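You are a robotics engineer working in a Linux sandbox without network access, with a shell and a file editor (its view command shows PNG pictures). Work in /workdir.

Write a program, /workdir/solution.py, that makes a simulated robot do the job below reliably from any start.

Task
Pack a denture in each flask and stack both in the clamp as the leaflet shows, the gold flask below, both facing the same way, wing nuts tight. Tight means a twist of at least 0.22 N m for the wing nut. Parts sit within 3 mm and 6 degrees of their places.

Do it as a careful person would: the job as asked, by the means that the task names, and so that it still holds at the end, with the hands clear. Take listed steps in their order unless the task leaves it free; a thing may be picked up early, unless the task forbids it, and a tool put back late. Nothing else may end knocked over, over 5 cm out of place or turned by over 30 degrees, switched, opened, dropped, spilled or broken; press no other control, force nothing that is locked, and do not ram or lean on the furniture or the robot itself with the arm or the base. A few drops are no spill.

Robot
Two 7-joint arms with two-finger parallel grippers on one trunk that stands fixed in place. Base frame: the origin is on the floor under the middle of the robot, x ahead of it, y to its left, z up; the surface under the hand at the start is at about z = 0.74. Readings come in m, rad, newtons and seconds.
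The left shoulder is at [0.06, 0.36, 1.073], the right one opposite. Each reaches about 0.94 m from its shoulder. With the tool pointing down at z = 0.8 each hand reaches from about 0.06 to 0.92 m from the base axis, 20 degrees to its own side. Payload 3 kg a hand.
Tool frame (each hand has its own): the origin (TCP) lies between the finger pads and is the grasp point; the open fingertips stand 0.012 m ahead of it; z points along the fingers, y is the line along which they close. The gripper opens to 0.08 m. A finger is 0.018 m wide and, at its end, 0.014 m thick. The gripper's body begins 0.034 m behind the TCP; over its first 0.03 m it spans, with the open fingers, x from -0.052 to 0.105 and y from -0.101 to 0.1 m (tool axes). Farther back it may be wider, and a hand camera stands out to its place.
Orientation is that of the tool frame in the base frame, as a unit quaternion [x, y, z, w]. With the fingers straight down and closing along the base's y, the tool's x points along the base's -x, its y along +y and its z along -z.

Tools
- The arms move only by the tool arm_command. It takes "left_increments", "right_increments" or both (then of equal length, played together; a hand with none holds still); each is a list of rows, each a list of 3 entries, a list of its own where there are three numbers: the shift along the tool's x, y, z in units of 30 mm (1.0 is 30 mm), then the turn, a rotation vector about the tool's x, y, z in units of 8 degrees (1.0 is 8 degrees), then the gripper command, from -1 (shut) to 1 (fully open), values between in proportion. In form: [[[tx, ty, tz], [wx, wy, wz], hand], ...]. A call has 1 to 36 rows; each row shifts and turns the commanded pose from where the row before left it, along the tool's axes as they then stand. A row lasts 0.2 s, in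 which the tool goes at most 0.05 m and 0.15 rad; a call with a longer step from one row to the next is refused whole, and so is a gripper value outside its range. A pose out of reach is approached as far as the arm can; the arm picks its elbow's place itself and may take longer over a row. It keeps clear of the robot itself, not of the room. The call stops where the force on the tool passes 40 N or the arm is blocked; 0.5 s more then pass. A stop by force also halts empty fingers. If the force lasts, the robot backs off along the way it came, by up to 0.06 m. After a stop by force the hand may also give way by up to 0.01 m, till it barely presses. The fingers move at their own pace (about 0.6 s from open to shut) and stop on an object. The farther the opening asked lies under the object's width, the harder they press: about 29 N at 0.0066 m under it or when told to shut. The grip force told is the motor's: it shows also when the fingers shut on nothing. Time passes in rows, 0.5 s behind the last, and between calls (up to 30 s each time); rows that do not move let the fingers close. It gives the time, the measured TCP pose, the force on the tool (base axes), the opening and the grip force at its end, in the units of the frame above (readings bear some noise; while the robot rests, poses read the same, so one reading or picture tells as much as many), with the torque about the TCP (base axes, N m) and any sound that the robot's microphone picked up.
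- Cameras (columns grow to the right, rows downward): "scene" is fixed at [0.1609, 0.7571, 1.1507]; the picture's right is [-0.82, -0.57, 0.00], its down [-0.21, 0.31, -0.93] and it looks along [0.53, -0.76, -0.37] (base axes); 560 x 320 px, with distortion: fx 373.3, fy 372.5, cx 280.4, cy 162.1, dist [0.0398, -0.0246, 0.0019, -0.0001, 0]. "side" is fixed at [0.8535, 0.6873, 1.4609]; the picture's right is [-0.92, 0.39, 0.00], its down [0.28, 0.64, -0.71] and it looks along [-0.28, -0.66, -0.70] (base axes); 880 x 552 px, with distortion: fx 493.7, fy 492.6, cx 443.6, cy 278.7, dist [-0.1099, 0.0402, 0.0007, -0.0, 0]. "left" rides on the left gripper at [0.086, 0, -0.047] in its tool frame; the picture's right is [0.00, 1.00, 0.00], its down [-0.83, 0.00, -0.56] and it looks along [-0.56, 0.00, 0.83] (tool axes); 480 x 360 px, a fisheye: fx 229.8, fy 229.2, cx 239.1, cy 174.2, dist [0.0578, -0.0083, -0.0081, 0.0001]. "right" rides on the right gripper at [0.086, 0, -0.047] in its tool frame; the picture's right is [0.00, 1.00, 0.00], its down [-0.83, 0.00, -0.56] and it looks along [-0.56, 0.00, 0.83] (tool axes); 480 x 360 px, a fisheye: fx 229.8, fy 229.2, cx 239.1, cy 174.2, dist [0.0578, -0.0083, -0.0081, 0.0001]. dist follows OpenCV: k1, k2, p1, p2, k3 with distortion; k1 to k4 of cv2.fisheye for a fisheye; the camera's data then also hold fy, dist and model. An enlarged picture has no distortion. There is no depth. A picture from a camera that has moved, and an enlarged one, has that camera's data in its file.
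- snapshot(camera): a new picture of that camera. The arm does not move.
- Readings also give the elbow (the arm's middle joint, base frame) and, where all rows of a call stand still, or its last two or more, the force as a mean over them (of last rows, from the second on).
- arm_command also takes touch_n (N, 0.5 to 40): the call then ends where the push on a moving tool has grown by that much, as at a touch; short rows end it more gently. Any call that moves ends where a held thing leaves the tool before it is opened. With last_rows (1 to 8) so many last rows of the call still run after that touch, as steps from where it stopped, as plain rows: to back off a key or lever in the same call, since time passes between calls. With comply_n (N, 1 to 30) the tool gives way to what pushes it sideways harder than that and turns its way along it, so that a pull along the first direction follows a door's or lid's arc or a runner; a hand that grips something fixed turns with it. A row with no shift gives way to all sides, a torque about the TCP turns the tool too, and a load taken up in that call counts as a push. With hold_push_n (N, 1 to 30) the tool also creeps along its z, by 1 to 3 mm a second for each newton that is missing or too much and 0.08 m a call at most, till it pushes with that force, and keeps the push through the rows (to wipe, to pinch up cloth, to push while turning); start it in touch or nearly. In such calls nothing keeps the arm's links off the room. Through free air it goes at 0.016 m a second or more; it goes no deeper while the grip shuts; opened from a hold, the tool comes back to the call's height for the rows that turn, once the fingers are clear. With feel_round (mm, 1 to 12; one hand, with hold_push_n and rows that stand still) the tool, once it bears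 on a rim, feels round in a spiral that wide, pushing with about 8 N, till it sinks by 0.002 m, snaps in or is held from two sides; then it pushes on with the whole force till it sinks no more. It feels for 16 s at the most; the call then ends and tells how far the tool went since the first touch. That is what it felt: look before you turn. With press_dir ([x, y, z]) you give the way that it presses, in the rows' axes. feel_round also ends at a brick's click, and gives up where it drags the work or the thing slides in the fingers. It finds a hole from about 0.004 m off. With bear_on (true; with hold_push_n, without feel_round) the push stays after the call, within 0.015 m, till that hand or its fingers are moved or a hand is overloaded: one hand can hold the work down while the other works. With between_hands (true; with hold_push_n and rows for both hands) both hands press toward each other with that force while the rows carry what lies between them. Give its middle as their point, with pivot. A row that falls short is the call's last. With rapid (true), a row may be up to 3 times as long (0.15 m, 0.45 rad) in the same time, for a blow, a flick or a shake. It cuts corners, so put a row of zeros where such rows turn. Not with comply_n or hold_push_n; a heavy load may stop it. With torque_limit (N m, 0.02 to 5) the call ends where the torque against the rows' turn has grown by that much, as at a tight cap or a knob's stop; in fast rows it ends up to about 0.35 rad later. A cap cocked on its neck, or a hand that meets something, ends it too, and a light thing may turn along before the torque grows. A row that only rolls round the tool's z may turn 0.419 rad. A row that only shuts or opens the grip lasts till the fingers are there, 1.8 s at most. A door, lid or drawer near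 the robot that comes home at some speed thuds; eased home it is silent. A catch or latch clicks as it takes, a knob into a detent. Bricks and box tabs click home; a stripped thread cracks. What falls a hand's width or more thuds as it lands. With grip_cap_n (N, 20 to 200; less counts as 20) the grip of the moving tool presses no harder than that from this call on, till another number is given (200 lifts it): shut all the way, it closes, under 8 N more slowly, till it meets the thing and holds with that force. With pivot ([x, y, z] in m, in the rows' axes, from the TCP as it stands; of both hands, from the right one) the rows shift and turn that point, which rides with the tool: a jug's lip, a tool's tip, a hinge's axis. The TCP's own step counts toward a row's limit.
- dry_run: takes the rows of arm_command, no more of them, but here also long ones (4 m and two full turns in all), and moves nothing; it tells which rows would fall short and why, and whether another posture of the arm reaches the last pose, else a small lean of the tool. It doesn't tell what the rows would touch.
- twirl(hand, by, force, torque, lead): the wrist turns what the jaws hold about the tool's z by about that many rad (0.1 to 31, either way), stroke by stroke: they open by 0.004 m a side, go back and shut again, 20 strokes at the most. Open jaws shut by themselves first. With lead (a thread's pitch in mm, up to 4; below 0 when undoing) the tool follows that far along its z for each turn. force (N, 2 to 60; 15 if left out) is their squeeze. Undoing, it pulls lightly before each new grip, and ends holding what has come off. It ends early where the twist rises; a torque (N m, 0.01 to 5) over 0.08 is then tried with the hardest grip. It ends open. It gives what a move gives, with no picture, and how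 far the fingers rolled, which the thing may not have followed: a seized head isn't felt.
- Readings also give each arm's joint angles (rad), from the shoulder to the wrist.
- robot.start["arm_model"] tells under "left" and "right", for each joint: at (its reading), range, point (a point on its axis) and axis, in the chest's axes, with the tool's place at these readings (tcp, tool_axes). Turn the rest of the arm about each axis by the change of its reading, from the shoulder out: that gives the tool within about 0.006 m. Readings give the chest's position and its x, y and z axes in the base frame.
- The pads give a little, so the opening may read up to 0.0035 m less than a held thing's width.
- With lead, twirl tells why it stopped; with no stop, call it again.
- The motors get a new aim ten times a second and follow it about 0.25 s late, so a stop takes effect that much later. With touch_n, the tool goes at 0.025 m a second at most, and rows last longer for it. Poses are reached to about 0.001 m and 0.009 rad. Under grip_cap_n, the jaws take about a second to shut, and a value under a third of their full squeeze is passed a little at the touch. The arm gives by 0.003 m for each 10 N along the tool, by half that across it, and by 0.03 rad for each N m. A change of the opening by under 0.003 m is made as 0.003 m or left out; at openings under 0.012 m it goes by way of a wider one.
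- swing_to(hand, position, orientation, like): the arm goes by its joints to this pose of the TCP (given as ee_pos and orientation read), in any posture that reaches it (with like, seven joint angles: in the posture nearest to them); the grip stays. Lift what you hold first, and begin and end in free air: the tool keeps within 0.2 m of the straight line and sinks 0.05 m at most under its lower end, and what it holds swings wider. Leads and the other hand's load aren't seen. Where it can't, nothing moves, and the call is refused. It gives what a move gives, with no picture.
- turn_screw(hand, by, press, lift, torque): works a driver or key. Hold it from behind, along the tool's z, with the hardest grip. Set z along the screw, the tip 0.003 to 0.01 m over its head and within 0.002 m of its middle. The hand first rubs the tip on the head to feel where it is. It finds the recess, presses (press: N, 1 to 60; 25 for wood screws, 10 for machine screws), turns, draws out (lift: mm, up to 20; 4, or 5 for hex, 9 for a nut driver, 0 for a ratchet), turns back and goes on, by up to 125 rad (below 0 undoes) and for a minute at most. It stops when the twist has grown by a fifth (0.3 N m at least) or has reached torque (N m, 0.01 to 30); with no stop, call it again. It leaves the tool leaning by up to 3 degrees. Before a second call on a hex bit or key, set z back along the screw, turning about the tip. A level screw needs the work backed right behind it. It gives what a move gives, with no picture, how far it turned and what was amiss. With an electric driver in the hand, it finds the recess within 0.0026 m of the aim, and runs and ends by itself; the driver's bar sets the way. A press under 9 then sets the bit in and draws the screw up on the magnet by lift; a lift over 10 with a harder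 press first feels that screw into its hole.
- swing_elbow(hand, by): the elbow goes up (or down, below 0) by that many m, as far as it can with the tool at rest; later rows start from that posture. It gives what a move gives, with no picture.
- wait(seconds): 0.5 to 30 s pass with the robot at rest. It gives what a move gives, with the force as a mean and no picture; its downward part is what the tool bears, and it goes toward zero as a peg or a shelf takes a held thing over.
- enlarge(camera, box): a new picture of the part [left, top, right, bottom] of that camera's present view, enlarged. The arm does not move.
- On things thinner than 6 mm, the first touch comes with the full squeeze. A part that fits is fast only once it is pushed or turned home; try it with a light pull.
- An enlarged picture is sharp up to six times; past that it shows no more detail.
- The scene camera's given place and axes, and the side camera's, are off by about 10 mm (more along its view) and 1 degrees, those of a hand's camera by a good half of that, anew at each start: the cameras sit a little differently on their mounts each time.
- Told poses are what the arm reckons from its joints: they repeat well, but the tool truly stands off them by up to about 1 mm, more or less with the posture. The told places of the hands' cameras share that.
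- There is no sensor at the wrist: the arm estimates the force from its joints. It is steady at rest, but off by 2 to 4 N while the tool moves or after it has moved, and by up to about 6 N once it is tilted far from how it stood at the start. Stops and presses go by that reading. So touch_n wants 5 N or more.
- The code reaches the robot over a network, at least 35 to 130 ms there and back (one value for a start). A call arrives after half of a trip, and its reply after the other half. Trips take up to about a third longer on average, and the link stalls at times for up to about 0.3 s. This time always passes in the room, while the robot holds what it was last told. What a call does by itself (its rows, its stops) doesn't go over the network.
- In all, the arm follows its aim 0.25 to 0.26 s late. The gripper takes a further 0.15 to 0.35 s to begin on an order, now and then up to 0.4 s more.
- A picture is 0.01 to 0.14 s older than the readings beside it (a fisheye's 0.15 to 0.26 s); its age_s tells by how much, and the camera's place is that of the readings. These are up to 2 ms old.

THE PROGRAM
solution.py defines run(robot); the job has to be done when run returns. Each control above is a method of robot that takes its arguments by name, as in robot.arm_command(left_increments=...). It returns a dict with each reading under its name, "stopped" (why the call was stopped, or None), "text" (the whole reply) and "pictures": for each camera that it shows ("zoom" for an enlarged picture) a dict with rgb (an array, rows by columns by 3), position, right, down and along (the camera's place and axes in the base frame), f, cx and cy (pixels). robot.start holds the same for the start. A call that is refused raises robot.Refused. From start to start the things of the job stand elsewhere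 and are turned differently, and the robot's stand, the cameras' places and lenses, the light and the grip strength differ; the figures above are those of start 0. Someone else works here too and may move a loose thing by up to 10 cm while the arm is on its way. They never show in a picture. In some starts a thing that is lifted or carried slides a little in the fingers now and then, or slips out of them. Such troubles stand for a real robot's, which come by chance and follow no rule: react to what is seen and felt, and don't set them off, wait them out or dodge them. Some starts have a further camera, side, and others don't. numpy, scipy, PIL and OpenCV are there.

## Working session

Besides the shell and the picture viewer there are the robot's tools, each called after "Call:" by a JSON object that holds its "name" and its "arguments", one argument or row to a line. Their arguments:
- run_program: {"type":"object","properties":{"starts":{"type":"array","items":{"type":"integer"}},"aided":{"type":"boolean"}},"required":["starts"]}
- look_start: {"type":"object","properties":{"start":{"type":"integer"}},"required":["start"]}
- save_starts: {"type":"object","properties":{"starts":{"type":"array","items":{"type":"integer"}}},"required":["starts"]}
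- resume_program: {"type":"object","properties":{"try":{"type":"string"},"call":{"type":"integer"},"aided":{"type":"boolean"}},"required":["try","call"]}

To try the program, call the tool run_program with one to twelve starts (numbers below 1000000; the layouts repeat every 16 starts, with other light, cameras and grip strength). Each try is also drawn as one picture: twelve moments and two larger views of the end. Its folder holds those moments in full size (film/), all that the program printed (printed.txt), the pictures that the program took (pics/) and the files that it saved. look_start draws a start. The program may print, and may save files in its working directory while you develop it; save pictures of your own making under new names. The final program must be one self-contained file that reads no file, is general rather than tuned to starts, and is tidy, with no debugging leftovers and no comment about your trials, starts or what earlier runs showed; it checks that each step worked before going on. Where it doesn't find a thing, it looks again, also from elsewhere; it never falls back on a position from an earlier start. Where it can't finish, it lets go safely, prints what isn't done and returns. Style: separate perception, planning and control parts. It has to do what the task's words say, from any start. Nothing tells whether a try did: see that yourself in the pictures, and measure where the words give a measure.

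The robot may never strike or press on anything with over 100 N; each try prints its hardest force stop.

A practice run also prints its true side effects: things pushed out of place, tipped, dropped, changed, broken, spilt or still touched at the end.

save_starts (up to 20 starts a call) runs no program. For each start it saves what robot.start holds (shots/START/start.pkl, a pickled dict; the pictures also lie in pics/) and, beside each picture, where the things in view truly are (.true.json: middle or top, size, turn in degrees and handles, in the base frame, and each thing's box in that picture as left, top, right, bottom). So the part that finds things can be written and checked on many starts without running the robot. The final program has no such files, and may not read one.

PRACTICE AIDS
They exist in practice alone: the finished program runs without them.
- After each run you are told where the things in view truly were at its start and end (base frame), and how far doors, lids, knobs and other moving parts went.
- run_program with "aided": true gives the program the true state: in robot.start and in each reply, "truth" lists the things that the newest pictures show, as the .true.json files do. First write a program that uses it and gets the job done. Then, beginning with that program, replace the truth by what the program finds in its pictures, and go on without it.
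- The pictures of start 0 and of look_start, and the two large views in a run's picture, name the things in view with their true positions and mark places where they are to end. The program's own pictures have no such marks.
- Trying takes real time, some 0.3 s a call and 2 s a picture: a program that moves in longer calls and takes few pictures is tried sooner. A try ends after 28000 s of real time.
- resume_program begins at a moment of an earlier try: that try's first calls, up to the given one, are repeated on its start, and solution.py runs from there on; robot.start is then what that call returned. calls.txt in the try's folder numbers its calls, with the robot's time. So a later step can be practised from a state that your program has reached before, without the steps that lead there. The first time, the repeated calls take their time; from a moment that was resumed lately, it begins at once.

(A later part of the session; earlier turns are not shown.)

```bash
cd /workdir && cat src/24_survey.py src/26_stereo.py src/28_scene.py
```

```text
BENCH = np.array([(0.26, -0.52), (0.98, 0.52)])      # the part of the table that is searched
CHART_CELL = 1.5 * MM
FLAT_DOUBT = [5 * MM, 5 * MM, 0.5 * MM, 0.05 * DEG, 0.05 * DEG, 5 * DEG]
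FREE_DOUBT = [4 * MM] * 3 + [15 * DEG] * 3


@dataclass(eq=False)
class Thing:
    kind: Kind
    colour: str
    pose: np.ndarray
    score: float = 0.0
    failures: tuple = ()        # poses of the tool in which it couldn't be taken

    @property
    def middle(self):
        return apply(self.pose, self.kind.mesh.middle)

    @property
    def surface(self):
        return apply(self.pose, self.kind.mesh.surface)

    @property
    def footprint(self):
        return cv2.convexHull((apply(self.pose, self.kind.mesh.corners)[:, :2] / MM).astype(np.float32))

    def overlap(self, other):
        """The share of the smaller footprint that the other one covers."""
        shared = cv2.intersectConvexConvex(self.footprint, other.footprint)[0]
        return shared / min(cv2.contourArea(self.footprint), cv2.contourArea(other.footprint))


def colour_masks(rgb):
    red, green, blue = np.moveaxis(np.log(rgb.astype(np.float32) + 8), -1, 0)
    warm, yellow = red - green, green - blue
    return {"gold": (yellow > 0.27) & (yellow > 1.5 * warm) & (warm > -0.05),
            "red": (warm > 0.25) & (warm > 2 * yellow),
            "blue": (warm + yellow < -0.22),
            "silver": (abs(warm) < 0.2) & (abs(yellow) < 0.22),
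            "any": np.ones(warm.shape, bool)}


def colour_share(kind, colour, pose, pictures):
    """The share of a part's surface that shows the colour; glare in some of the pictures is allowed for."""
    radius, height = kind.swatch
    points = apply(pose, np.c_[circle(radius), np.full(24, height)] * MM)
    shares = [0.0]
    for picture in best_views(pictures, pose[:3, 3], 0.02, 6):
        columns, rows = np.round(picture.project(points[picture.visible(points, picture.blockers)])).astype(int).T
        if len(rows) > 5:
            shares.append(colour_masks(picture.rgb[rows, columns])[colour].mean())
    return max(shares)


def best_views(pictures, point, radius, count=4):
    """A few pictures that show a place whole, from near by and from different sides."""
    rim = point + np.c_[circle(radius, count=8), np.zeros(8)]
    merits = {picture: picture.contains(picture.project(rim)).mean() - np.linalg.norm(picture.eye - point)
              for picture in pictures if picture.contains(picture.project(point))}
    chosen = []
    while merits and len(chosen) < count:
        chosen.append(max(merits, key=merits.get))
        del merits[chosen[-1]]
        for picture in merits:
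            merits[picture] -= 0.1 * (distance(picture.pose, chosen[-1].pose) < 0.07)
    return chosen


def level_maps(picture, z, cell, reach):
    """A picture's edges laid on a level over the bench: nearness maps, coverage, and the first cell's index."""
    height, width = picture.size
    frame = (picture.on_level(np.array([(0, 0), (width, 0), (width, height), (0, height)]), z)[:, :2] - BENCH[0]) / cell
    limit = ((BENCH[1] - BENCH[0]) / cell).astype(int)
    first = np.clip(frame.min(0).astype(int), 0, limit - 2)
    size = tuple(np.clip(frame.max(0).astype(int), first + 2, limit) - first)[::-1]
    places, normals, weights = (part[picture.edges[2] > 0.15] for part in picture.edges)
    points = picture.on_level(places, z)[:, :2]
    tangents = picture.on_level(places + normals @ [[0, 1], [-1, 0]], z)[:, :2] - points
    covered = cv2.fillConvexPoly(np.zeros(size, np.float32), np.round(frame - first).astype(np.int32), 1)
    maps = nearness_maps((points - BENCH[0]) / cell - first, tangents @ [[0, 1], [-1, 0]], size, reach)
    return maps, covered, first


def match_outline(maps, points, normals):
    """The mean edge nearness under an outline (in cells), for each place of its origin."""
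    height, width = maps.shape[1:]
    pad = int(abs(points).max()) + 1
    votes = np.zeros((height + 2 * pad, width + 2 * pad), np.float32)
    for (x, y), index in zip(pad - np.round(points).astype(int), direction_bins(normals)):
        votes[y:y + height, x:x + width] += maps[index]
    return votes[pad:-pad, pad:-pad] / len(points)


def peaks(values, apart, floor, count):
    """Column and row of the highest separate peaks."""
    values, found = values.copy(), []
    while len(found) < count and values.max() > floor:
        found.append(cv2.minMaxLoc(values)[3])
        cv2.circle(values, found[-1], int(apart), 0, -1)
    return np.array(found, int).reshape(-1, 2)


def flat_guesses(kind, pictures):
    """Likely poses of a part that stands on the table, from the outline of its upper face."""
    size = ((BENCH[1] - BENCH[0]) / CHART_CELL).astype(int)[::-1]
    chart, seen = np.zeros((EDGE_BINS, *size), np.float32), np.full(size, 0.1, np.float32)
    for picture in pictures:
        maps, covered, (left, top) = level_maps(picture, TABLE_Z + kind.level * MM, CHART_CELL, 3.0)
        window = np.s_[..., top:top + covered.shape[0], left:left + covered.shape[1]]
        chart[window] += maps
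        seen[window] += covered
    chart /= np.maximum(seen, 1)
    points, directions, _ = kind.mesh.edge_points(np.array([0, 0, 9.0]), 2 * MM)
    on_face = np.flatnonzero(abs(points[:, 2] - kind.level * MM) < 1.5 * MM)
    on_face = on_face[np.linspace(0, len(on_face) - 1, 48).astype(int)]
    best, best_yaw = np.zeros(size, np.float32), np.zeros(size)
    for yaw in kind.yaws(np.pi / round(kind.mesh.radius / (1.6 * MM))):
        match = match_outline(chart, apply(turn(z=yaw), points[on_face])[:, :2] / CHART_CELL,
                              apply(turn(z=yaw + np.pi / 2), directions[on_face]))
        best_yaw[match > best] = yaw
        best = np.maximum(best, match)
    return [shift(*(BENCH[0] + cell * CHART_CELL), TABLE_Z) @ turn(z=best_yaw[cell[1], cell[0]])
            for cell in peaks(best, 20, 0.3, 3 * len(kind.colours) + 2)]


def ring_spots(picture, z):
    """Places where a picture shows a washer's two rims, level or leaning, with the strength of each."""
    maps, _, first = level_maps(picture, z, MM, 2.2)
    rims = np.vstack([circle(11.7, count=24), circle(5.1, count=14)])
    best = 0
    for squash, angle in [(1, 0)] + list(itertools.product((0.85, 0.7, 0.55), np.arange(6) * np.pi / 6)):
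        spin = turn(z=angle)[:2, :2].T
        best = np.maximum(best, match_outline(maps, rims * (1, squash) @ spin, rims * (squash, 1) @ spin))
    return [(np.r_[BENCH[0] + (cell + first) * MM, z], best[cell[1], cell[0]]) for cell in peaks(best, 10, 0.45, 6)]


def colour_spots(picture, colour, z, known):
    """Places where a picture shows a small patch of the colour that no known thing accounts for."""
    mask = colour_masks(cv2.blur(picture.rgb, (3, 3)))[colour].astype(np.float32)
    for thing in known:
        if thing.colour == colour and picture.contains(picture.project(thing.middle), -150):
            hull = cv2.convexHull(np.round(picture.project(apply(thing.pose, thing.kind.mesh.corners))).astype(np.int32))
            cv2.fillConvexPoly(mask, hull, 0)
            cv2.polylines(mask, [hull], True, 0, 5)
    size = 7 * MM * picture.focal / (picture.eye[2] - z)
    patch = cv2.GaussianBlur(mask, (0, 0), size) - cv2.GaussianBlur(mask, (0, 0), 2.5 * size)
    pixels = peaks(patch, 3 * size, 0.15, 8)
    return list(zip(picture.on_level(pixels, z), patch[pixels[:, 1], pixels[:, 0]]))


def stances(kind, tilts):
    """A part's attitudes, as turns about its middle; tilts are (degrees, number of directions) pairs."""
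    turns = [turn(z=way) @ turn(x=tilt * DEG) @ turn(z=yaw - way) for tilt, count in tilts
             for way in np.arange(count) * 2 * np.pi / count for yaw in kind.yaws((15 if kind.small else 8) * DEG)]
    return [way @ shift(*-kind.mesh.middle) for way in turns]


def odd_stances(kind):
    """Ways in which a part may lean or lie."""
    if kind is NUT:
        return stances(NUT, [(22, 6)]) + [turn(z=way * DEG) @ turn(x=tilt * DEG) @ shift(*-NUT.mesh.middle)
                                          for way in range(0, 360, 15) for tilt in (105, 180)]
    tilts = {WASHER: [(20, 6), (38, 10), (55, 12), (73, 16), (90, 17)], SPRING: [(20, 6), (90, 24)], DISC: [(18, 6), (36, 10)]}
    return stances(kind, tilts.get(kind, [(13, 6), (27, 10)]))


def overturned_stances(kind, level):
    """Ways in which a large part may lie on its head, level or anyhow, or on its side."""
    tilts = [(180, 1)] if level else [(180, 1), (167, 6), (147 if kind is DISC else 153, 10)]
    sides = [] if level else {BAR: (0, 180), **dict.fromkeys((BOTTOM, TOP, MOULD), range(0, 360, 30))}.get(kind, [])
    return stances(kind, tilts) + [turn(z=way * DEG) @ turn(x=np.pi / 2) @ turn(z=side * DEG) @ shift(*-kind.mesh.middle)
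                                   for way in range(0, 360, 8) for side in sides]


def evidence(mesh, pictures, fit):
    """By how much the edges that the pictures confirm outweigh those that they don't."""
    return (fit.score - 0.45) * sum(np.where(picture.visible_edges(mesh, fit.pose)[2], 1.0, 0.4).sum() for picture in pictures)


def fit_anyhow(kind, pictures, middle, span):
    """Fit a part near a point, standing upright if that explains the pictures."""
    def fit(ways, play=15 * DEG, tries=4):
        doubt = FREE_DOUBT[:3] + [play] * 2 + FREE_DOUBT[5:]
        return polish(kind.mesh, pictures, locate(kind.mesh, pictures, [shift(*middle) @ way for way in ways], span, doubt, tries).pose)

    best = fit(stances(kind, [(0, 1)]), 0.05 * DEG, 2)
    level = best.score > 0.8
    if not level:
        other = fit(odd_stances(kind))
        if other.score > best.score + (0.03 if kind.small else 0.06) and tilt_of(other.pose) > (6 if kind.small else 3.5) * DEG:
            best = other
    if not kind.small:
        other = fit(overturned_stances(kind, level))
        DBG.append((best, other, evidence(kind.mesh, pictures, best), evidence(kind.mesh, pictures, other)))
        if evidence(kind.mesh, pictures, other) > max(1.1 * evidence(kind.mesh, pictures, best), 0):
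            best = other
    return best


DBG = []


def shows_through(cover, thing, pictures):
    """How well the pictures confirm those edges of a thing that a cover would hide."""
    outlines = []
    for picture in pictures:
        outline = picture.visible_edges(thing.kind.mesh, thing.pose)
        covered = ~picture.visible(apply(thing.pose, outline[0]), apply(cover.pose, cover.kind.mesh.triangles))
        outlines.append([part[covered] for part in outline])
    return edge_score(pictures, outlines, thing.pose)


def small_fits(kind, pictures, known, z=TABLE_Z + 10 * MM):
    spots = [spot for picture in pictures for spot in
             (ring_spots(picture, z) if kind is WASHER else colour_spots(picture, kind.colours[0], z, known))]
    tried = []
    for point, _ in sorted(spots, key=lambda spot: -spot[1]):
        probe = Thing(kind, "", shift(*point))
        taken = any(probe.overlap(thing) > 0.7 for thing in known if thing.kind not in (BOARD, CLAMP, DISC))
        on_bench = (point[:2] > BENCH[0]).all() and (point[:2] < BENCH[1]).all()
        if on_bench and not taken and len(tried) < 10 and all(np.linalg.norm(point - old) > 14 * MM for old in tried):
            tried.append(point)
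            views = best_views(pictures, point, 20 * MM)
            if views:
                yield fit_anyhow(kind, views, point, [10 * MM] * 3)


def flat_fits(kind, pictures):
    for guess in flat_guesses(kind, pictures[::3] if len(pictures) > 12 else pictures):
        views = best_views(pictures, guess[:3, 3], min(kind.mesh.radius, 0.08), 3)
        if views and max(colour_share(kind, colour, guess, pictures) for colour in kind.colours) > 0.3:
            yaws = {BOARD: (0, 180), DENTURE: range(0, 360, 10)}.get(kind, (0,))
            yield locate(kind.mesh, views, [guess @ turn(z=yaw * DEG) for yaw in yaws], (5 * MM, 5 * MM, 0), FLAT_DOUBT)


def grounded(kind, pose):
    """A part's pose put on the table if it nearly touches it, and flat if it nearly lies so."""
    if kind.foot(pose) > TABLE_Z + 3 * MM:
        return pose
    return levelled(pose, TABLE_Z) if tilt_of(pose) < 4 * DEG else raised(pose, TABLE_Z - kind.foot(pose))


def candidates(kind, pictures, known):
    """All that looks like a part of this kind."""
    for fit in small_fits(kind, pictures, known) if kind.small else flat_fits(kind, pictures):
        colour = next((colour for colour in kind.colours if colour_share(kind, colour, fit.pose, pictures) > 0.4), None)
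        if colour:
            yield Thing(kind, colour, grounded(kind, fit.pose), fit.score)


def stereo_points(main, others):
    """Points on whatever has edges or print, found by laying the pictures on level after level."""
    def grey(picture):
        return cv2.pyrDown(np.sqrt(picture.rgb.mean(2, dtype=np.float32) + 20))

    def mean(image):
        return cv2.blur(image, (7, 7))

    image, sources = grey(main), [grey(other) for other in others]
    height, width = image.shape
    frame = np.float32([(0, 0), (width, 0), (width, height), (0, height)])
    variance = mean(image * image) - mean(image) ** 2
    depth = main.eye[2] - TABLE_Z
    levels = main.eye[2] - 1 / np.linspace(1 / (depth + 0.01), 1 / (depth - 0.22), 90)
    matches = np.ones((len(levels), height, width), np.float32)
    for match, z in zip(matches, levels):
        for other, source in zip(others, sources):
            warp = cv2.getPerspectiveTransform(np.float32(other.project(main.on_level(2 * frame, z)) / 2), frame)
            laid = cv2.warpPerspective(source, warp, (width, height))
            spread = np.maximum(variance * (mean(laid * laid) - mean(laid) ** 2), 1e-6)
            alike = (mean(image * laid) - mean(image) * mean(laid)) / np.sqrt(spread)
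            np.minimum(match, alike * (cv2.erode(laid, np.ones((9, 9))) > 0), out=match)
    best = matches.argmax(0)
    rival = np.where(abs(np.arange(len(levels))[:, None, None] - best) > 5, matches, 0).max(0)
    on_edge = np.hypot(cv2.Sobel(image, -1, 1, 0), cv2.Sobel(image, -1, 0, 1)) > 1.5
    sure = (matches.max(0) > np.maximum(0.86, rival + 0.08)) & (variance > 0.04) & (matches[0] != 0)
    index = cv2.filterSpeckles(np.where(sure, best, -9).astype(np.int16), -9, 60, 2)[0]
    rows, columns = np.nonzero((index >= 0) & on_edge)
    return main.on_level(2.0 * np.c_[columns, rows], levels[index[rows, columns], None])


def highest(points, cell):
    """The highest of the points in each square of a grid."""
    points = points[np.argsort(-points[:, 2], kind="stable")]
    return points[np.unique(np.round(points[:, :2] / cell) @ (1e4, 1), return_index=True)[1]]


class Scene:
    """What is known of the bench."""

    def __init__(self):
        self.clamp = None
        self.stack = []                     # parts fitted in the clamp
        self.loose = []                     # parts still to fit, and the peg board
        self.doubtful = []                  # further things that look like parts, or that were seen earlier
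        self.clutter = np.zeros((0, 3))     # points on everything else

    @property
    def things(self):
        return ([self.clamp] if self.clamp else []) + self.stack + self.loose

    def move_clamp(self, pose):
        if self.clamp is None:
            self.clamp = Thing(CLAMP, "any", pose)
        change = nearest_twin(CLAMP, pose, self.clamp.pose) @ inverse(self.clamp.pose)
        for thing in [self.clamp] + self.stack:
            thing.pose = change @ thing.pose

    def read_survey(self, triples):
        """Replace what is known of the clamp's place and the loose things by what the triples of pictures show."""
        pictures = [picture for triple in triples for picture in triple]
        earlier, self.loose, self.doubtful = self.loose, [], []
        self.read_clamp(pictures)
        for kind in KINDS:
            wanted = Counter(kind.colours) - Counter(thing.colour for thing in self.stack if thing.kind is kind)
            found = list(candidates(kind, pictures, self.things)) if wanted else []
            for thing in sorted(found, key=lambda thing: 0.2 * self.floats(thing) - thing.score):
                thing.failures = sum((old.failures for old in earlier if old.kind is kind and old.overlap(thing) > 0.3), ())
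                rivals = [other for other in self.things if other.kind.small == kind.small and thing.overlap(other) > 0.6]
                if wanted[thing.colour] and thing.score > (0.35 if kind.small else 0.6) and not rivals:
                    wanted[thing.colour] -= 1
                    self.loose.append(thing)
                elif thing.score > 0.35:
                    self.doubtful.append(thing)
        self.doubtful = [thing for thing in earlier + self.doubtful if not self.accounts_for(thing)]
        self.read_clutter(np.vstack([stereo_points(triple[0], triple[1:]) for triple in triples]))

    def accounts_for(self, thing):
        """Whether the stack, or another part of its kind, is in a thing's place."""
        return any(thing.overlap(other) > 0.6 for other in self.stack + self.loose
                   if other is not thing and (other.kind is thing.kind or other in self.stack[:1]))

    def floats(self, thing):
        """Whether a thing would rest neither on the table nor on anything known."""
        return thing.surface[:, 2].min() > TABLE_Z + 6 * MM and not any(
            thing.overlap(other) > 0.02 for other in self.things if other.kind is not thing.kind)

    def read_clamp(self, pictures):
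        loaded = replace(CLAMP, screens=[triangle for thing in self.stack for triangle in
                                         apply(inverse(self.clamp.pose) @ thing.pose, thing.kind.mesh.triangles)])
        fits = [fit for fit in flat_fits(loaded, pictures) if fit.score > 0.55]
        if fits:
            self.move_clamp(grounded(CLAMP, max(fits, key=lambda fit: fit.score).pose))

    def read_clutter(self, points):
        """Keep the points that belong to no known thing."""
        points = points[points[:, 2] > TABLE_Z + 6 * MM]
        if self.things:
            known = np.vstack([thing.surface for thing in self.things])
            points = points[cKDTree(known[:, :2]).query(points[:, :2])[0] > 14 * MM]
        points = highest(points, 5 * MM)
        reach = np.where(points[:, 2] > TABLE_Z + 25 * MM, 35 * MM, 12 * MM)
        self.clutter = points[cKDTree(points).query_ball_point(points, reach, return_length=True) > 3]

    def obstacles(self, *without):
        """Points on top of everything, and columns under the high ones."""
        tops = highest(np.vstack([self.clutter] + [thing.surface for thing in self.things if thing not in without]), 3 * MM)
        columns = (highest(tops, 6 * MM)[:, None] - np.outer(np.arange(1, 16), (0, 0, 0.014))).reshape(-1, 3)
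        return np.vstack([tops, columns[columns[:, 2] > TABLE_Z + 0.008]])

    def blockers(self, subject, absent=None):
        """The triangles of the things that may hide the subject."""
        return [apply(thing.pose, thing.kind.mesh.triangles) for thing in self.things
                if thing not in (subject, absent) and not (subject.kind is POST and thing.kind is CLAMP)
                and np.linalg.norm(thing.middle - subject.middle) < thing.kind.mesh.radius + 0.1]

    def riders(self, thing, share=0.02):
        """The small parts that lie over a large one by more than the share."""
        return [other for other in self.loose if other.kind.small and not thing.kind.small and other.overlap(thing) > share]


def nearest_twin(kind, pose, reference):
    """Of the poses in which a part looks the same, the one turned most like the reference."""
    angle = yaw_of(inverse(pose) @ reference)
    return pose @ turn(z=angle - wrap(angle, kind.period) if kind.period else angle)
```

```bash
cd /workdir && cat src/30_plan.py
```

```text
# =============================================================================
# Planning
# =============================================================================

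DOWN = turn(y=np.pi)                    # the tool pointing down, its camera toward the robot
OUTWARD = {"left": 1, "right": -1}
PARKED = np.array([0.38, 0.38, 1.06])   # where the left hand waits, the right one opposite
UPPER_ARM, UPPER_CRANK = 0.3266, 14.63 * DEG
FOREARM, FOREARM_CRANK = 0.3928, 12.13 * DEG
WRIST_RISE, WRIST_OFFSET = 0.207, 0.088
ROLL_MIDDLE, ROLL_SPAN = -0.785, 2.7    # of the last joint, a margin left
PAD_TIP, PAD_HALF_WIDTH = 12 * MM, 9 * MM
THREAD_LEAD = 1.25 * MM / (2 * np.pi)
POST_TOP = TABLE_Z + POST_HEIGHT * MM
HAND_BOXES = MM * np.array([
    [(-23, -101, -100), (23, 101, -34)],    # palm
    [(-32, -40, -104), (32, 40, -64)],      # flange
    [(-53, -16, -88), (0, 16, -46)],        # block opposite the camera
    [(20, -5, -105), (90, 5, -55)],         # camera stalk
    [(73, -12, -76), (106, 12, -34)],       # camera
    [(-26, -88, -140), (26, 88, -100)]])    # guiding grip


def finger_boxes(gap):
    one = MM * np.array([[(-9, 0, -6.5), (9, 14.5, 11)], [(-10, 8, -15), (10, 21, -6.5)],
                         [(-10.5, 11, -36), (10.5, 25.5, -15)]]) + (0, gap / 2, 0)
    return np.concatenate([one, np.sort(one * (1, -1, 1), axis=1)])


def box_corners(boxes):
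    return np.array([corner for box in boxes for corner in itertools.product(*box.T)])


def box_clearance(boxes, points):
    """The least distance of points (one in each column) from any of the boxes."""
    return (abs(points - boxes.mean(1)[..., None]) - np.ptp(boxes, axis=1)[..., None] / 2).max(1).min(initial=1.0)


def cylinder_clearance(middle, axis, radius, half_length, points):
    points = points - middle[:, None]
    along = axis @ points
    return np.maximum(np.sqrt(abs((points ** 2).sum(0) - along ** 2)) - radius, abs(along) - half_length).min(initial=1.0)


HAND_CORNERS = box_corners(HAND_BOXES)


def shoulder_of(side):
    return np.array([0.06, 0.36 * OUTWARD[side], 1.073])


class Posture:
    """How an arm, elbow upright, stands for a pose of its tool."""

    def __init__(self, side, tool):
        mirror, axis = OUTWARD[side], tool[:3, 2]
        flange = tool[:3, 3] - WRIST_RISE * axis - shoulder_of(side)

        def solve(roll):
            """For angles of the last joint: how far the wrist's hinge is off square to the forearm, and the rest."""
            link = -np.outer(np.cos(roll), tool[:3, 0]) - np.outer(mirror * np.sin(roll), tool[:3, 1])
            hinge = np.outer(np.cos(roll), tool[:3, 1]) - np.outer(mirror * np.sin(roll), tool[:3, 0])
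            x, y, z = (flange - WRIST_OFFSET * link).T
            bearing, rise, stretch = np.arctan2(y, x), np.arctan2(z, np.hypot(x, y)), np.sqrt(x * x + y * y + z * z)
            upper, lower = (np.arccos(np.clip((near ** 2 + stretch ** 2 - far ** 2) / (2 * near * stretch), -1, 1))
                            for near, far in ((UPPER_ARM, FOREARM), (FOREARM, UPPER_ARM)))
            lift, pitch = np.pi / 2 - rise - upper - UPPER_CRANK, rise - lower - FOREARM_CRANK
            forearm = np.stack([np.cos(bearing) * np.cos(pitch), np.sin(bearing) * np.cos(pitch), np.sin(pitch)], 1)
            twist = np.arctan2(hinge[:, 2] / np.cos(pitch), hinge[:, 1] * np.cos(bearing) - hinge[:, 0] * np.sin(bearing))
            joints = np.stack([-mirror * bearing, lift, 0 * roll, np.pi / 2 - lift - pitch, -mirror * twist,
                               np.arctan2((forearm * link).sum(1), forearm @ axis), roll], 1)
            return (forearm * hinge).sum(1), joints, stretch, link, hinge, forearm

        rolls, step = np.linspace(ROLL_MIDDLE - np.pi, ROLL_MIDDLE + np.pi, 49, retstep=True)
        miss = solve(rolls)[0]
        roots = np.flatnonzero(miss[:-1] * miss[1:] <= 0)
        _, joints, stretch, *axes = solve(rolls[roots] - step * miss[roots] / np.diff(miss)[roots])
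        roll = abs(joints[:, 6] - ROLL_MIDDLE)
        across = max(-mirror * tool[1, 3], 0)
        apart = np.linalg.norm((flange + shoulder_of(side) - PARKED * (1, -mirror, 1))[:2])
        allowed = ((stretch > 0.22) & (stretch < 0.708) & (roll < ROLL_SPAN) & (joints[:, 5] > -0.4)
                   & (abs(joints[:, 4]) < 1.9) & (across < 0.14) & (apart > 0.235))
        strain = ((np.maximum(stretch - 0.66, 0) / 0.04) ** 2 + (np.maximum(roll - 2.0, 0) / 0.45) ** 2
                  + (np.maximum(abs(joints[:, 4]) - 0.8, 0) / 0.6) ** 2 + 3 * across)
        best = np.argmin(strain - 1000 * allowed)
        self.reachable, self.stretch, self.strain, self.joints = allowed[best], stretch[best], strain[best], joints[best]
        self.link, hinge, self.forearm = (vectors[best] @ tool[:3, :3] for vectors in axes)
        self.hinge = -mirror * hinge        # toward the side on which the forearm bulges

    def clearance(self, points):
        """The least distance of points, given in the tool frame, from the wrist and the forearm."""
        axis = np.array([0, 0, 1.0])
        flange = -WRIST_RISE * axis
        wrist = flange - WRIST_OFFSET * self.link
        solids = [(flange, axis, 0.045, 0.11), ((flange + wrist) / 2, axis, 0.048, 0.05),
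                  (wrist + 0.035 * self.hinge, self.hinge, 0.049, 0.092),
                  (wrist - 0.1 * self.forearm + 0.085 * self.hinge, self.forearm, 0.046, 0.1),
                  (wrist - 0.2 * self.forearm, self.forearm, 0.06, 0.1)]
        return min(cylinder_clearance(*solid, points) for solid in solids) if points.size else 1.0


class Surroundings:
    """The obstacles that matter to a hand at work near a point."""

    def __init__(self, obstacles, point, margin=2.5 * MM):
        apart, height = np.linalg.norm(obstacles[:, :2] - point[:2], axis=1), obstacles[:, 2] - TABLE_Z
        self.close = obstacles[apart < 0.11]
        self.near = obstacles[(apart < 0.2) & (height > 0.008)]
        self.tall = obstacles[(apart < 0.5) & (height > 0.07)]
        self.margin, self.costs = margin, {}

    def cost(self, side, tool, gap):
        """How awkward a pose of the tool is; infinite if it is out of reach or the arm would touch something."""
        key = side, gap, *np.round(tool.ravel(), 4)
        if key not in self.costs:
            self.costs[key] = self.assess(side, tool, finger_boxes(gap))
        return self.costs[key]

    def assess(self, side, tool, fingers):
        def local(points, above=0.0):
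            return np.ascontiguousarray(apply(inverse(tool), points[points[:, 2] > above]).T)

        _, rightmost, hand_z = apply(tool, HAND_CORNERS).min(0)
        finger_z = tool[2, 3] + (fingers * tool[2, :3]).min(1).sum(1).min()
        if min(finger_z + 2.5 * MM, hand_z) < TABLE_Z + self.margin or rightmost < BENCH[0, 1] - 0.01:
            return np.inf
        finger_room = box_clearance(fingers, local(self.close, finger_z - 0.5 * MM))
        posture = finger_room > self.margin - 2.2 * MM and Posture(side, tool)
        if not (posture and posture.reachable):
            return np.inf
        room = min(hand_z - TABLE_Z + 3 * MM, box_clearance(HAND_BOXES, local(self.near, hand_z - 0.014)),
                   posture.clearance(local(self.tall)))
        above = room > self.margin and Posture(side, at_least(tool, POST_TOP + 0.08))
        if not above or above.stretch > 0.712:
            return np.inf
        return (posture.strain + min(6 * (above.joints[6] - posture.joints[6]) ** 2, 6) + 4 * max(-tool[2, 0], 0)
                + 4 * max(1 - finger_room / 0.005, 0) ** 2 + 6 * max(1 - room / 0.014, 0) ** 2 + 12 * max(1 - room / 0.006, 0))


@dataclass(frozen=True)
class Grip:
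    """A way to pinch a part, in its frame, in millimetres and degrees."""
    at: tuple               # the middle between the two contacts
    direction: float        # along which the fingers close
    width: float
    height: float           # how far the pinched faces reach above the contacts
    depth: float            # how far the fingertips may reach below them
    cost: float = 0.0


def wall_grips(z, height, depth, narrow):
    """Pinches of a flask's wall; its narrow facets cost extra."""
    facets = [(0, 38.6, 90, 0), (0, -38.6, 90, narrow)]
    for side in (-1, 1):
        facets += [(side * 18.8, -35.3, side * -68.7, 2 * narrow), (side * 32.4, -25.8, side * -40.6, 2 * narrow),
                   (side * 42.6, 10, 0, narrow)]
    return [Grip((x, y, z), direction, 7, height, depth, cost) for x, y, direction, cost in facets]


def ridge_grips(z, depth, extra):
    return [Grip((0, 1, z), 90, 45.5 + extra, 2.5, depth), Grip((0, 8, z), 0, 51 + extra, 2.5, depth, 0.3)] + [
        Grip((side * -3.9, 3.2, z), side * -50.7, 53.5 + extra, 2.5, depth, 0.2) for side in (-1, 1)]


def round_grips(z, width, height, depth, cost=0.0):
    return [Grip((0, 0, z), direction, width, height, depth, cost) for direction in range(0, 180, 15)]


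GRIPS = {
    BOTTOM: wall_grips(23, 3, 8.5, 0.5),
    TOP: wall_grips(32.5, 1, 3.7, 2.5),
    LID: [Grip((0, 0, 15.5), 90, 14.8, 1.5, 3), Grip((0, 0, 15.5), 0, 32.8, 1.5, 3, 0.5)],
    MOULD: ridge_grips(23.5, 3.4, 0),
    DENTURE: ridge_grips(5.5, 3.8, 5.4),
    DISC: round_grips(9, 12, 2, 4.2),
    BAR: [Grip((x, 0, 6), 90, 40, 2, 4.5, abs(x) / 7) for x in range(-60, 61, 15)],
    SPRING: round_grips(15, 18, 4, 12),
    WASHER: round_grips(3.5, 24, 3, 2.8),
    BOARD: [replace(grip, at=(side * x, y, 14)) for grip in round_grips(14, 6.2, 2, 3.4)
            for x, y in ((42, -20), (66, 20)) for side in (-1, 1)],
    NUT: [Grip((0, 0, 5), 90, 17, 4, 4.2), Grip((0, 0, 16.5), 0, 36.2, 2, 12, 1.0)],
}


@dataclass
class Pinch:
    """How a part is taken: where the tool stands, and how the part then sits in the tool frame."""
    side: str
    grip: Grip
    tool: np.ndarray
    held: np.ndarray
    opening: float
    cost: float

    @property
    def way_up(self):
        """The steepest way in which the pads slide off the part."""
        return unit((0, 0, 1) - self.tool[2, 1] * self.tool[:3, 1])


def release_opening(grip):
    return max(grip.width + 6, 14) * MM


def distrust(thing, tool):
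    """What it costs to reach for a thing much as in a try that failed."""
    return sum(15 * max(1 - np.linalg.norm(turn_between(tool, failed)) / (30 * DEG), 0)
               for failed in thing.failures if distance(tool, failed) < 0.025)


def pinches(thing, grip, attitudes, offsets):
    """Ways to realise a grip. An attitude is a lean about the pads' axis and two skews of that axis, in degrees."""
    at = np.array(grip.at) * MM
    ground = thing.pose if thing.kind.small else shift(z=TABLE_Z)       # a large part has floors of its own
    depths = (1, 4, 9) if tilt_of(ground) > 8 * DEG else (grip.depth, 0.6 * grip.depth)
    depths = {min(depth * MM, apply(ground, at)[2] - TABLE_Z - 0.6 * MM) for depth in depths}
    for flip, (lean, spin, skew) in itertools.product((-90, 90), attitudes):
        square = shift(*at) @ turn(z=(grip.direction + flip) * DEG) @ DOWN
        on_thing = square @ turn(skew * DEG, 0, spin * DEG) @ turn(y=lean * DEG)
        tool = thing.pose @ on_thing
        rise_x, rise_y, rise_z = (ground @ on_thing)[2, :3]
        if max(rise_z, tool[2, 2]) > -np.cos(61 * DEG) or abs(rise_y) > 0.6:
            continue
        sides = [side for side in SIDES if Posture(side, tool @ shift(z=-PAD_TIP)).reachable]
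        awkward = (grip.cost + min((lean / 25) ** 2, 5) + (abs(spin) + abs(skew)) / 4 + 3 * (1 + rise_z) + 8 * abs(rise_y)
                   + distrust(thing, tool))
        for depth, aside in itertools.product(depths, np.array(offsets) * MM):
            room = depth - (PAD_HALF_WIDTH - aside) * abs(rise_x) - (grip.width / 2 + 17) * MM * abs(rise_y)
            cover = min(room / -rise_z + 1.5 * MM * abs(rise_x), 12 * MM)
            hold = cover + (grip.height - grip.width / 2 * np.sin(abs(skew) * DEG)) * MM
            if hold > 1.5 * MM:
                reach = shift(aside * np.copysign(1, rise_x), 0, cover - PAD_TIP)
                for side, (slack, extra) in itertools.product(sides, ((10, 0.0), (5, 2.5))):
                    yield Pinch(side, grip, tool @ reach, inverse(square @ turn(y=lean * DEG) @ reach),
                                max(grip.width + slack, 14) * MM, awkward + abs(aside) * 100 + 12 * MM / hold + extra)


def plan_pinch(thing, obstacles, onward, square=False):
    """The easiest way to take a thing, counting what onward(pinch, limit) asks for letting it go."""
    if not thing.kind.period and tilt_of(thing.pose) > 4 * DEG:
        thing.pose = thing.pose @ turn(z=np.arctan2(thing.pose[2, 1], thing.pose[2, 0]))
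    skews = list(itertools.product((0, 7), range(-21, 22, 7))) if thing.kind.small else [(0, 0)]
    plain = [(lean, 0, 0) for lean in (0, -10, 10, -22, 22, -35, 35)], (0, 3.5)
    fine = [(lean, *skew) for lean in range(-180, 180, 5) for skew in skews], (0, -3.5, 3.5, -6.5, 6.5)
    origin = Surroundings(obstacles, thing.middle)
    best, best_cost = None, np.inf
    for search in [([(0, 0, 0)], (0,))] if square else (plain, fine):
        choices = [pinch for grip in GRIPS[thing.kind][:1 if square else None] for pinch in pinches(thing, grip, *search)]
        for pinch in sorted(choices, key=lambda pinch: pinch.cost):
            if pinch.cost > best_cost - 0.3:
                break
            cost = pinch.cost + origin.cost(pinch.side, pinch.tool, pinch.opening)
            if cost < best_cost:
                cost += onward(pinch, best_cost - cost)
            if cost < best_cost:
                best, best_cost = replace(pinch, cost=cost), cost
        if best_cost < 10:
            break
    return best


class Places:
    """Poses in which a part may be let go, as (pose, cost) pairs."""

    def __init__(self, poses, obstacles, margin=2.5 * MM):
        self.poses = poses
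        self.around = cache(lambda x, y: Surroundings(obstacles, (x, y), margin))

    def best(self, side, grip, held, limit=np.inf):
        """The cost and pose that suit a part held so; no pose if none costs less than the limit."""
        chosen = None
        for pose, cost in self.poses:
            if cost < limit:
                cost += self.around(*pose[:2, 3].round(2)).cost(side, pose @ inverse(held), release_opening(grip))
            if cost < limit:
                limit, chosen = cost, pose
        return (np.inf if chosen is None else limit), chosen

    def cost(self, pinch, limit):
        return self.best(pinch.side, pinch.grip, pinch.held, limit)[0]


def twins(kind, pose):
    """The poses in which a part may be let go for a seat, with costs. Some fall shut from a slant, as on a hinge."""
    edge, height = {DISC: (20, 0), LID: (42, 6.8)}.get(kind, (0, 0))
    targets = []
    for slant in (0, -7, 7, -11, 11, -15, 15) if edge else (0,):
        hinge = shift(0, -np.sign(slant) * edge * MM, height * MM)
        targets += [(pose @ hinge @ turn(x=slant * DEG) @ inverse(hinge) @ turn(z=yaw), abs(slant) / 4 + slant / 30)
                    for yaw in np.arange(0, 2 * np.pi - 1e-6, kind.period or 15 * DEG)]
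    return targets


def free_spots(side, obstacles, radius, count=5):
    """Bare places on the table that an arm reaches with ease, the best first."""
    spots = grid_moves((0.16, 0.2), 0.02, np.eye(3)[:2]) + (0.55, 0.14 * OUTWARD[side], TABLE_Z)
    room = cKDTree(obstacles[:, :2]).query(spots[:, :2])[0] - radius
    headroom = cKDTree(obstacles[obstacles[:, 2] > TABLE_Z + 0.05, :2]).query(spots[:, :2])[0]
    merit = np.minimum(room, 0.04) + 0.5 * np.minimum(headroom, 0.14) - 0.15 * np.maximum(abs(spots[:, 1]), 0.08)
    usable = room > min(0.008, room.max() - MM)
    chosen = []
    for spot in spots[usable][np.argsort(-merit[usable])]:
        if len(chosen) < count and all(np.linalg.norm(spot - other) > 0.11 for other in chosen):
            chosen.append(spot)
    return chosen


def landings(kind, grip, held):
    """Poses over the origin in which a part held so can be let go on a table, with costs; the uprightest first."""
    hand = np.vstack([HAND_CORNERS, box_corners(finger_boxes(release_opening(grip)))])
    options = []
    for lean in np.arange(-60, 61, 2.5):
        tool = DOWN @ turn(y=lean * DEG)
        pose = tool @ held
        foot, lowest = kind.foot(pose), apply(tool, hand)[:, 2].min() - 0.1 * MM
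        options.append((shift(*-apply(pose, kind.mesh.middle)[:2], -min(foot, lowest)) @ pose,
                        tilt_of(pose) / DEG / 3 + (lean / 40) ** 2 + 300 * max(foot - lowest, 0)))
    return sorted(options, key=lambda option: option[1])


def resting_places(side, thing, grip, held, obstacles):
    """Where a part held so can be stood on the table."""
    spots = free_spots(side, obstacles, thing.kind.mesh.radius + 0.01)
    poses = [(shift(*spot) @ turn(z=yaw * DEG) @ pose, 3 * cost + 0.4 * rank)
             for pose, cost in landings(thing.kind, grip, held)[:20] for rank, spot in enumerate(spots) for yaw in range(0, 360, 30)]
    return Places([(pose, cost + distrust(thing, pose @ inverse(held))) for pose, cost in poses], obstacles, 0)


def plan_detour(thing, obstacles):
    """The easiest way to take a thing and stand it on the table."""
    return plan_pinch(thing, obstacles, lambda pinch, _: landings(thing.kind, pinch.grip, pinch.held)[0][1])


def hemmed_in(thing, detour):
    """Whether its surroundings leave no way to take a thing, or for the bar or a small part only a risky one."""
    limit = 9 if thing.kind is BAR else 16 if thing.kind.small else np.inf
    return detour is None or detour.cost > limit and detour.cost > plan_detour(thing, np.zeros((0, 3))).cost + 5


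def plan_haul(thing, sledge, scene, moves, limit):
    """How to slide a flat part, the sledge, by one of the moves so that a thing then costs less than the limit to take.

    The thing is the sledge itself, or lies on or against it.
    """
    riders = [sledge] + scene.riders(sledge, 0.5)
    cargo = highest(np.vstack([part.surface[:0 if part is thing else None] for part in riders]), 3 * MM)
    staying = scene.obstacles(thing, *riders)
    heavy = cKDTree(scene.obstacles(sledge, *(part for part in scene.loose if part.kind.small))[:, :2])
    best, best_cost = None, np.inf
    for move in moves:
        moved = replace(sledge, pose=nudged(sledge.pose, move))
        pushed = [part for part in scene.loose if part.kind.small and part not in riders and part.overlap(moved) > 0]
        if thing in pushed or heavy.query(moved.surface[:, :2])[0].min() < 3 * MM:
            continue
        pose = nudged(thing.pose, move * (thing in riders))
        if thing not in riders and tilt_of(pose) < 75 * DEG:
            pose = levelled(pose, TABLE_Z)
        after = plan_detour(replace(thing, pose=pose, failures=()), np.vstack([staying, cargo + move]))
        there = Surroundings(staying, moved.middle)
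        pinch = after and after.cost < limit and plan_pinch(sledge, scene.obstacles(sledge), lambda pinch, _: np.mean(
            [there.cost(pinch.side, nudged(pinch.tool, share * move), pinch.opening) for share in (0.15, 0.33, 0.66, 1)]))
        if pinch and after.cost + pinch.cost + 4 * len(pushed) < best_cost:
            best, best_cost = (pinch, move), after.cost + pinch.cost + 4 * len(pushed)
    return best


def plan_sweep(thing, obstacles, length=0.035):
    """How shut fingers can push a thing toward the open: the side, and the tool's first and last pose."""
    body = thing.surface
    foot, top = body[:, 2].min(), body[:, 2].max()
    before, after = Surroundings(np.vstack([obstacles, body]), thing.middle), Surroundings(obstacles, thing.middle)
    low, tall = (cKDTree(obstacles[obstacles[:, 2] > z, :2]) for z in (foot + 4 * MM, TABLE_Z + 0.06))
    tips = box_corners(finger_boxes(0)[::3])
    leans = [np.eye(4)] + [turn(*rim * lean * DEG) for lean in (15, 30, 45) for rim in circle(1, count=8)]
    options = []
    for way in np.arange(0, 360, 30) * DEG:
        ahead = turn(z=way)[:3, 0]
        track = thing.middle[:2] + np.outer((0, length / 2, length), ahead[:2])
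        room, headroom = low.query(track)[0] - thing.kind.mesh.radius, tall.query(track)[0]
        if room[1:].min() < min(room[0], 0) + MM:
            continue
        gain = 200 * min(room[2], 0.02) + 100 * (headroom[2] - headroom[0]) - 2 * ahead[0]
        for z, lean, quarter in itertools.product(np.linspace(foot + 3.5 * MM, top - 3 * MM, 3), leans, range(4)):
            tool = lean @ turn(z=way + quarter * np.pi / 2) @ DOWN
            corners = apply(tool, tips)
            back = ((body[body[:, 2] > z - 4 * MM] - thing.middle) @ ahead).min() - (corners @ ahead).max() - 4 * MM
            start = shift(*(thing.middle + back * ahead)[:2], z - corners[:, 2].min()) @ tool
            options.append((300 * (z - foot) + 10 * (1 - lean[2, 2]) + distrust(thing, start) - gain, start, ahead))
    best, best_cost = None, np.inf
    for (cost, start, ahead), side in itertools.product(sorted(options, key=lambda option: option[0]), SIDES):
        end = nudged(start, (length + 4 * MM) * ahead)
        for around, tool in ((before, start), (after, end)):
            if cost < best_cost:
                cost += around.cost(side, raised(tool, -3.4 * MM), 0)
        if cost < best_cost:
            best, best_cost = (side, start, end), cost
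    return best


def middle_spin(side, point):
    """The spin of a tool at this point that leaves the last joint in the middle of its range."""
    x, y, _ = point - shoulder_of(side)
    return np.arctan2(y, x) + OUTWARD[side] * ROLL_MIDDLE


def lean_and_spin(side, tool):
    """A tool's attitude as a lean from the vertical and a spin that the last joint can follow."""
    axis = np.cross((0, 0, -1), tool[:3, 2])
    lean = unit(axis) * np.arccos(np.clip(-tool[2, 2], -1, 1))
    middle = middle_spin(side, tool[:3, 3])
    return np.r_[lean[:2], middle + wrap(yaw_of(turn(*-lean) @ tool @ DOWN) - middle)]


class Linkage:
    """An arm's joints, as the robot describes them."""

    def __init__(self, side, start):
        self.side, self.chest = side, shift(*start["chest position"])
        self.model = {name: np.array(values) for name, values in start["arm_model"][side].items()}

    def tool_at(self, joints):
        pose = self.chest
        for point, axis, angle in zip(self.model["point"], self.model["axis"], joints - self.model["at"]):
            pose = pose @ shift(*point) @ turn(*axis * angle) @ shift(*-point)
        return pose @ pose_of(self.model["tool_axes"].T, self.model["tcp"])

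    def joints_for(self, tool, bound_for):
        """Joint angles for a pose, such that the arm goes on from there to another with its elbow upright."""
        def miss(joints):
            pose = self.tool_at(joints)
            return np.r_[(pose - tool)[:3, 3], 0.3 * turn_between(tool, pose), 0.005 * (joints - wished)]

        low, high = self.model["range"].T
        wished = np.clip(Posture(self.side, bound_for).joints, low + 0.25, high - 0.25)
        return least_squares(miss, wished, bounds=(low + 0.2, high - 0.2)).x

    def way(self, start, end):
        """The tool's poses while the joints go straight from one posture to another."""
        return [self.tool_at(joints) for joints in np.linspace(start, end, 14)[1:-1]]


def plan_stroke(side, nut):
    """Where the tool takes a nut on its post, and how far the wrist can then turn it."""
    last = middle_spin(side, nut[:3, 3]) - np.pi / 2
    angle = (yaw_of(nut) - last - 0.7) % np.pi + 0.7
    return shift(*nut[:3, 3]) @ shift(z=PAD_TIP + 2.5 * MM) @ turn(z=last + angle) @ DOWN, angle


def path_between(side, start, end, step, turn_step=0.13):
    """Poses along a straight line, the wrist turning the way that keeps it off its limit."""
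    first, last = (np.r_[pose[:3, 3], lean_and_spin(side, pose)] for pose in (start, end))
    if abs(wrap(last[5] - first[5])) < 1.0:
        last[5] = first[5] + wrap(last[5] - first[5])
    count = int(max(distance(start, end) / step, np.linalg.norm(last[3:] - first[3:]) * 1.05 / turn_step)) + 1
    return [shift(*state[:3]) @ turn(*state[3:5]) @ turn(z=state[5]) @ DOWN
            for state in np.linspace(first, last, count + 1)[1:]]


@dataclass
class Step:
    """One picture of the leaflet: a part, and how it sits on the part of an earlier step."""
    kind: Kind
    colour: str
    support: int            # how many steps back; 0 for the clamp
    rise: float             # above the support's foot, mm
    entry: float = 0.0      # how far above its seat the part first meets the stack, mm
    posts: tuple = ()       # the posts that it slides over


def leaflet_steps():
    steps = []
    for colour, support, rise in (("gold", 0, 14), ("silver", 1, 11.8)):
        steps += [Step(BOTTOM, colour, support, rise, 8), Step(DISC, "gold", 1, 8.8, 5), Step(MOULD, "gold", 2, 13, 20),
                  Step(DENTURE, "red", 1, 19.3, 8), Step(TOP, colour, 4, 27, 23), Step(LID, colour, 1, 29.2, 7)]
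    steps.append(Step(BAR, "any", 1, 11.8, posts=(0, 1)))
    steps += [Step(SPRING, "red", 1 + post, 11.8, posts=(post,)) for post in (0, 1)]
    steps += [Step(WASHER, "silver", 2, 22, posts=(post,)) for post in (0, 1)]
    return steps + [Step(NUT, "gold", 2, 14.4, posts=(post,)) for post in (0, 1)]
```

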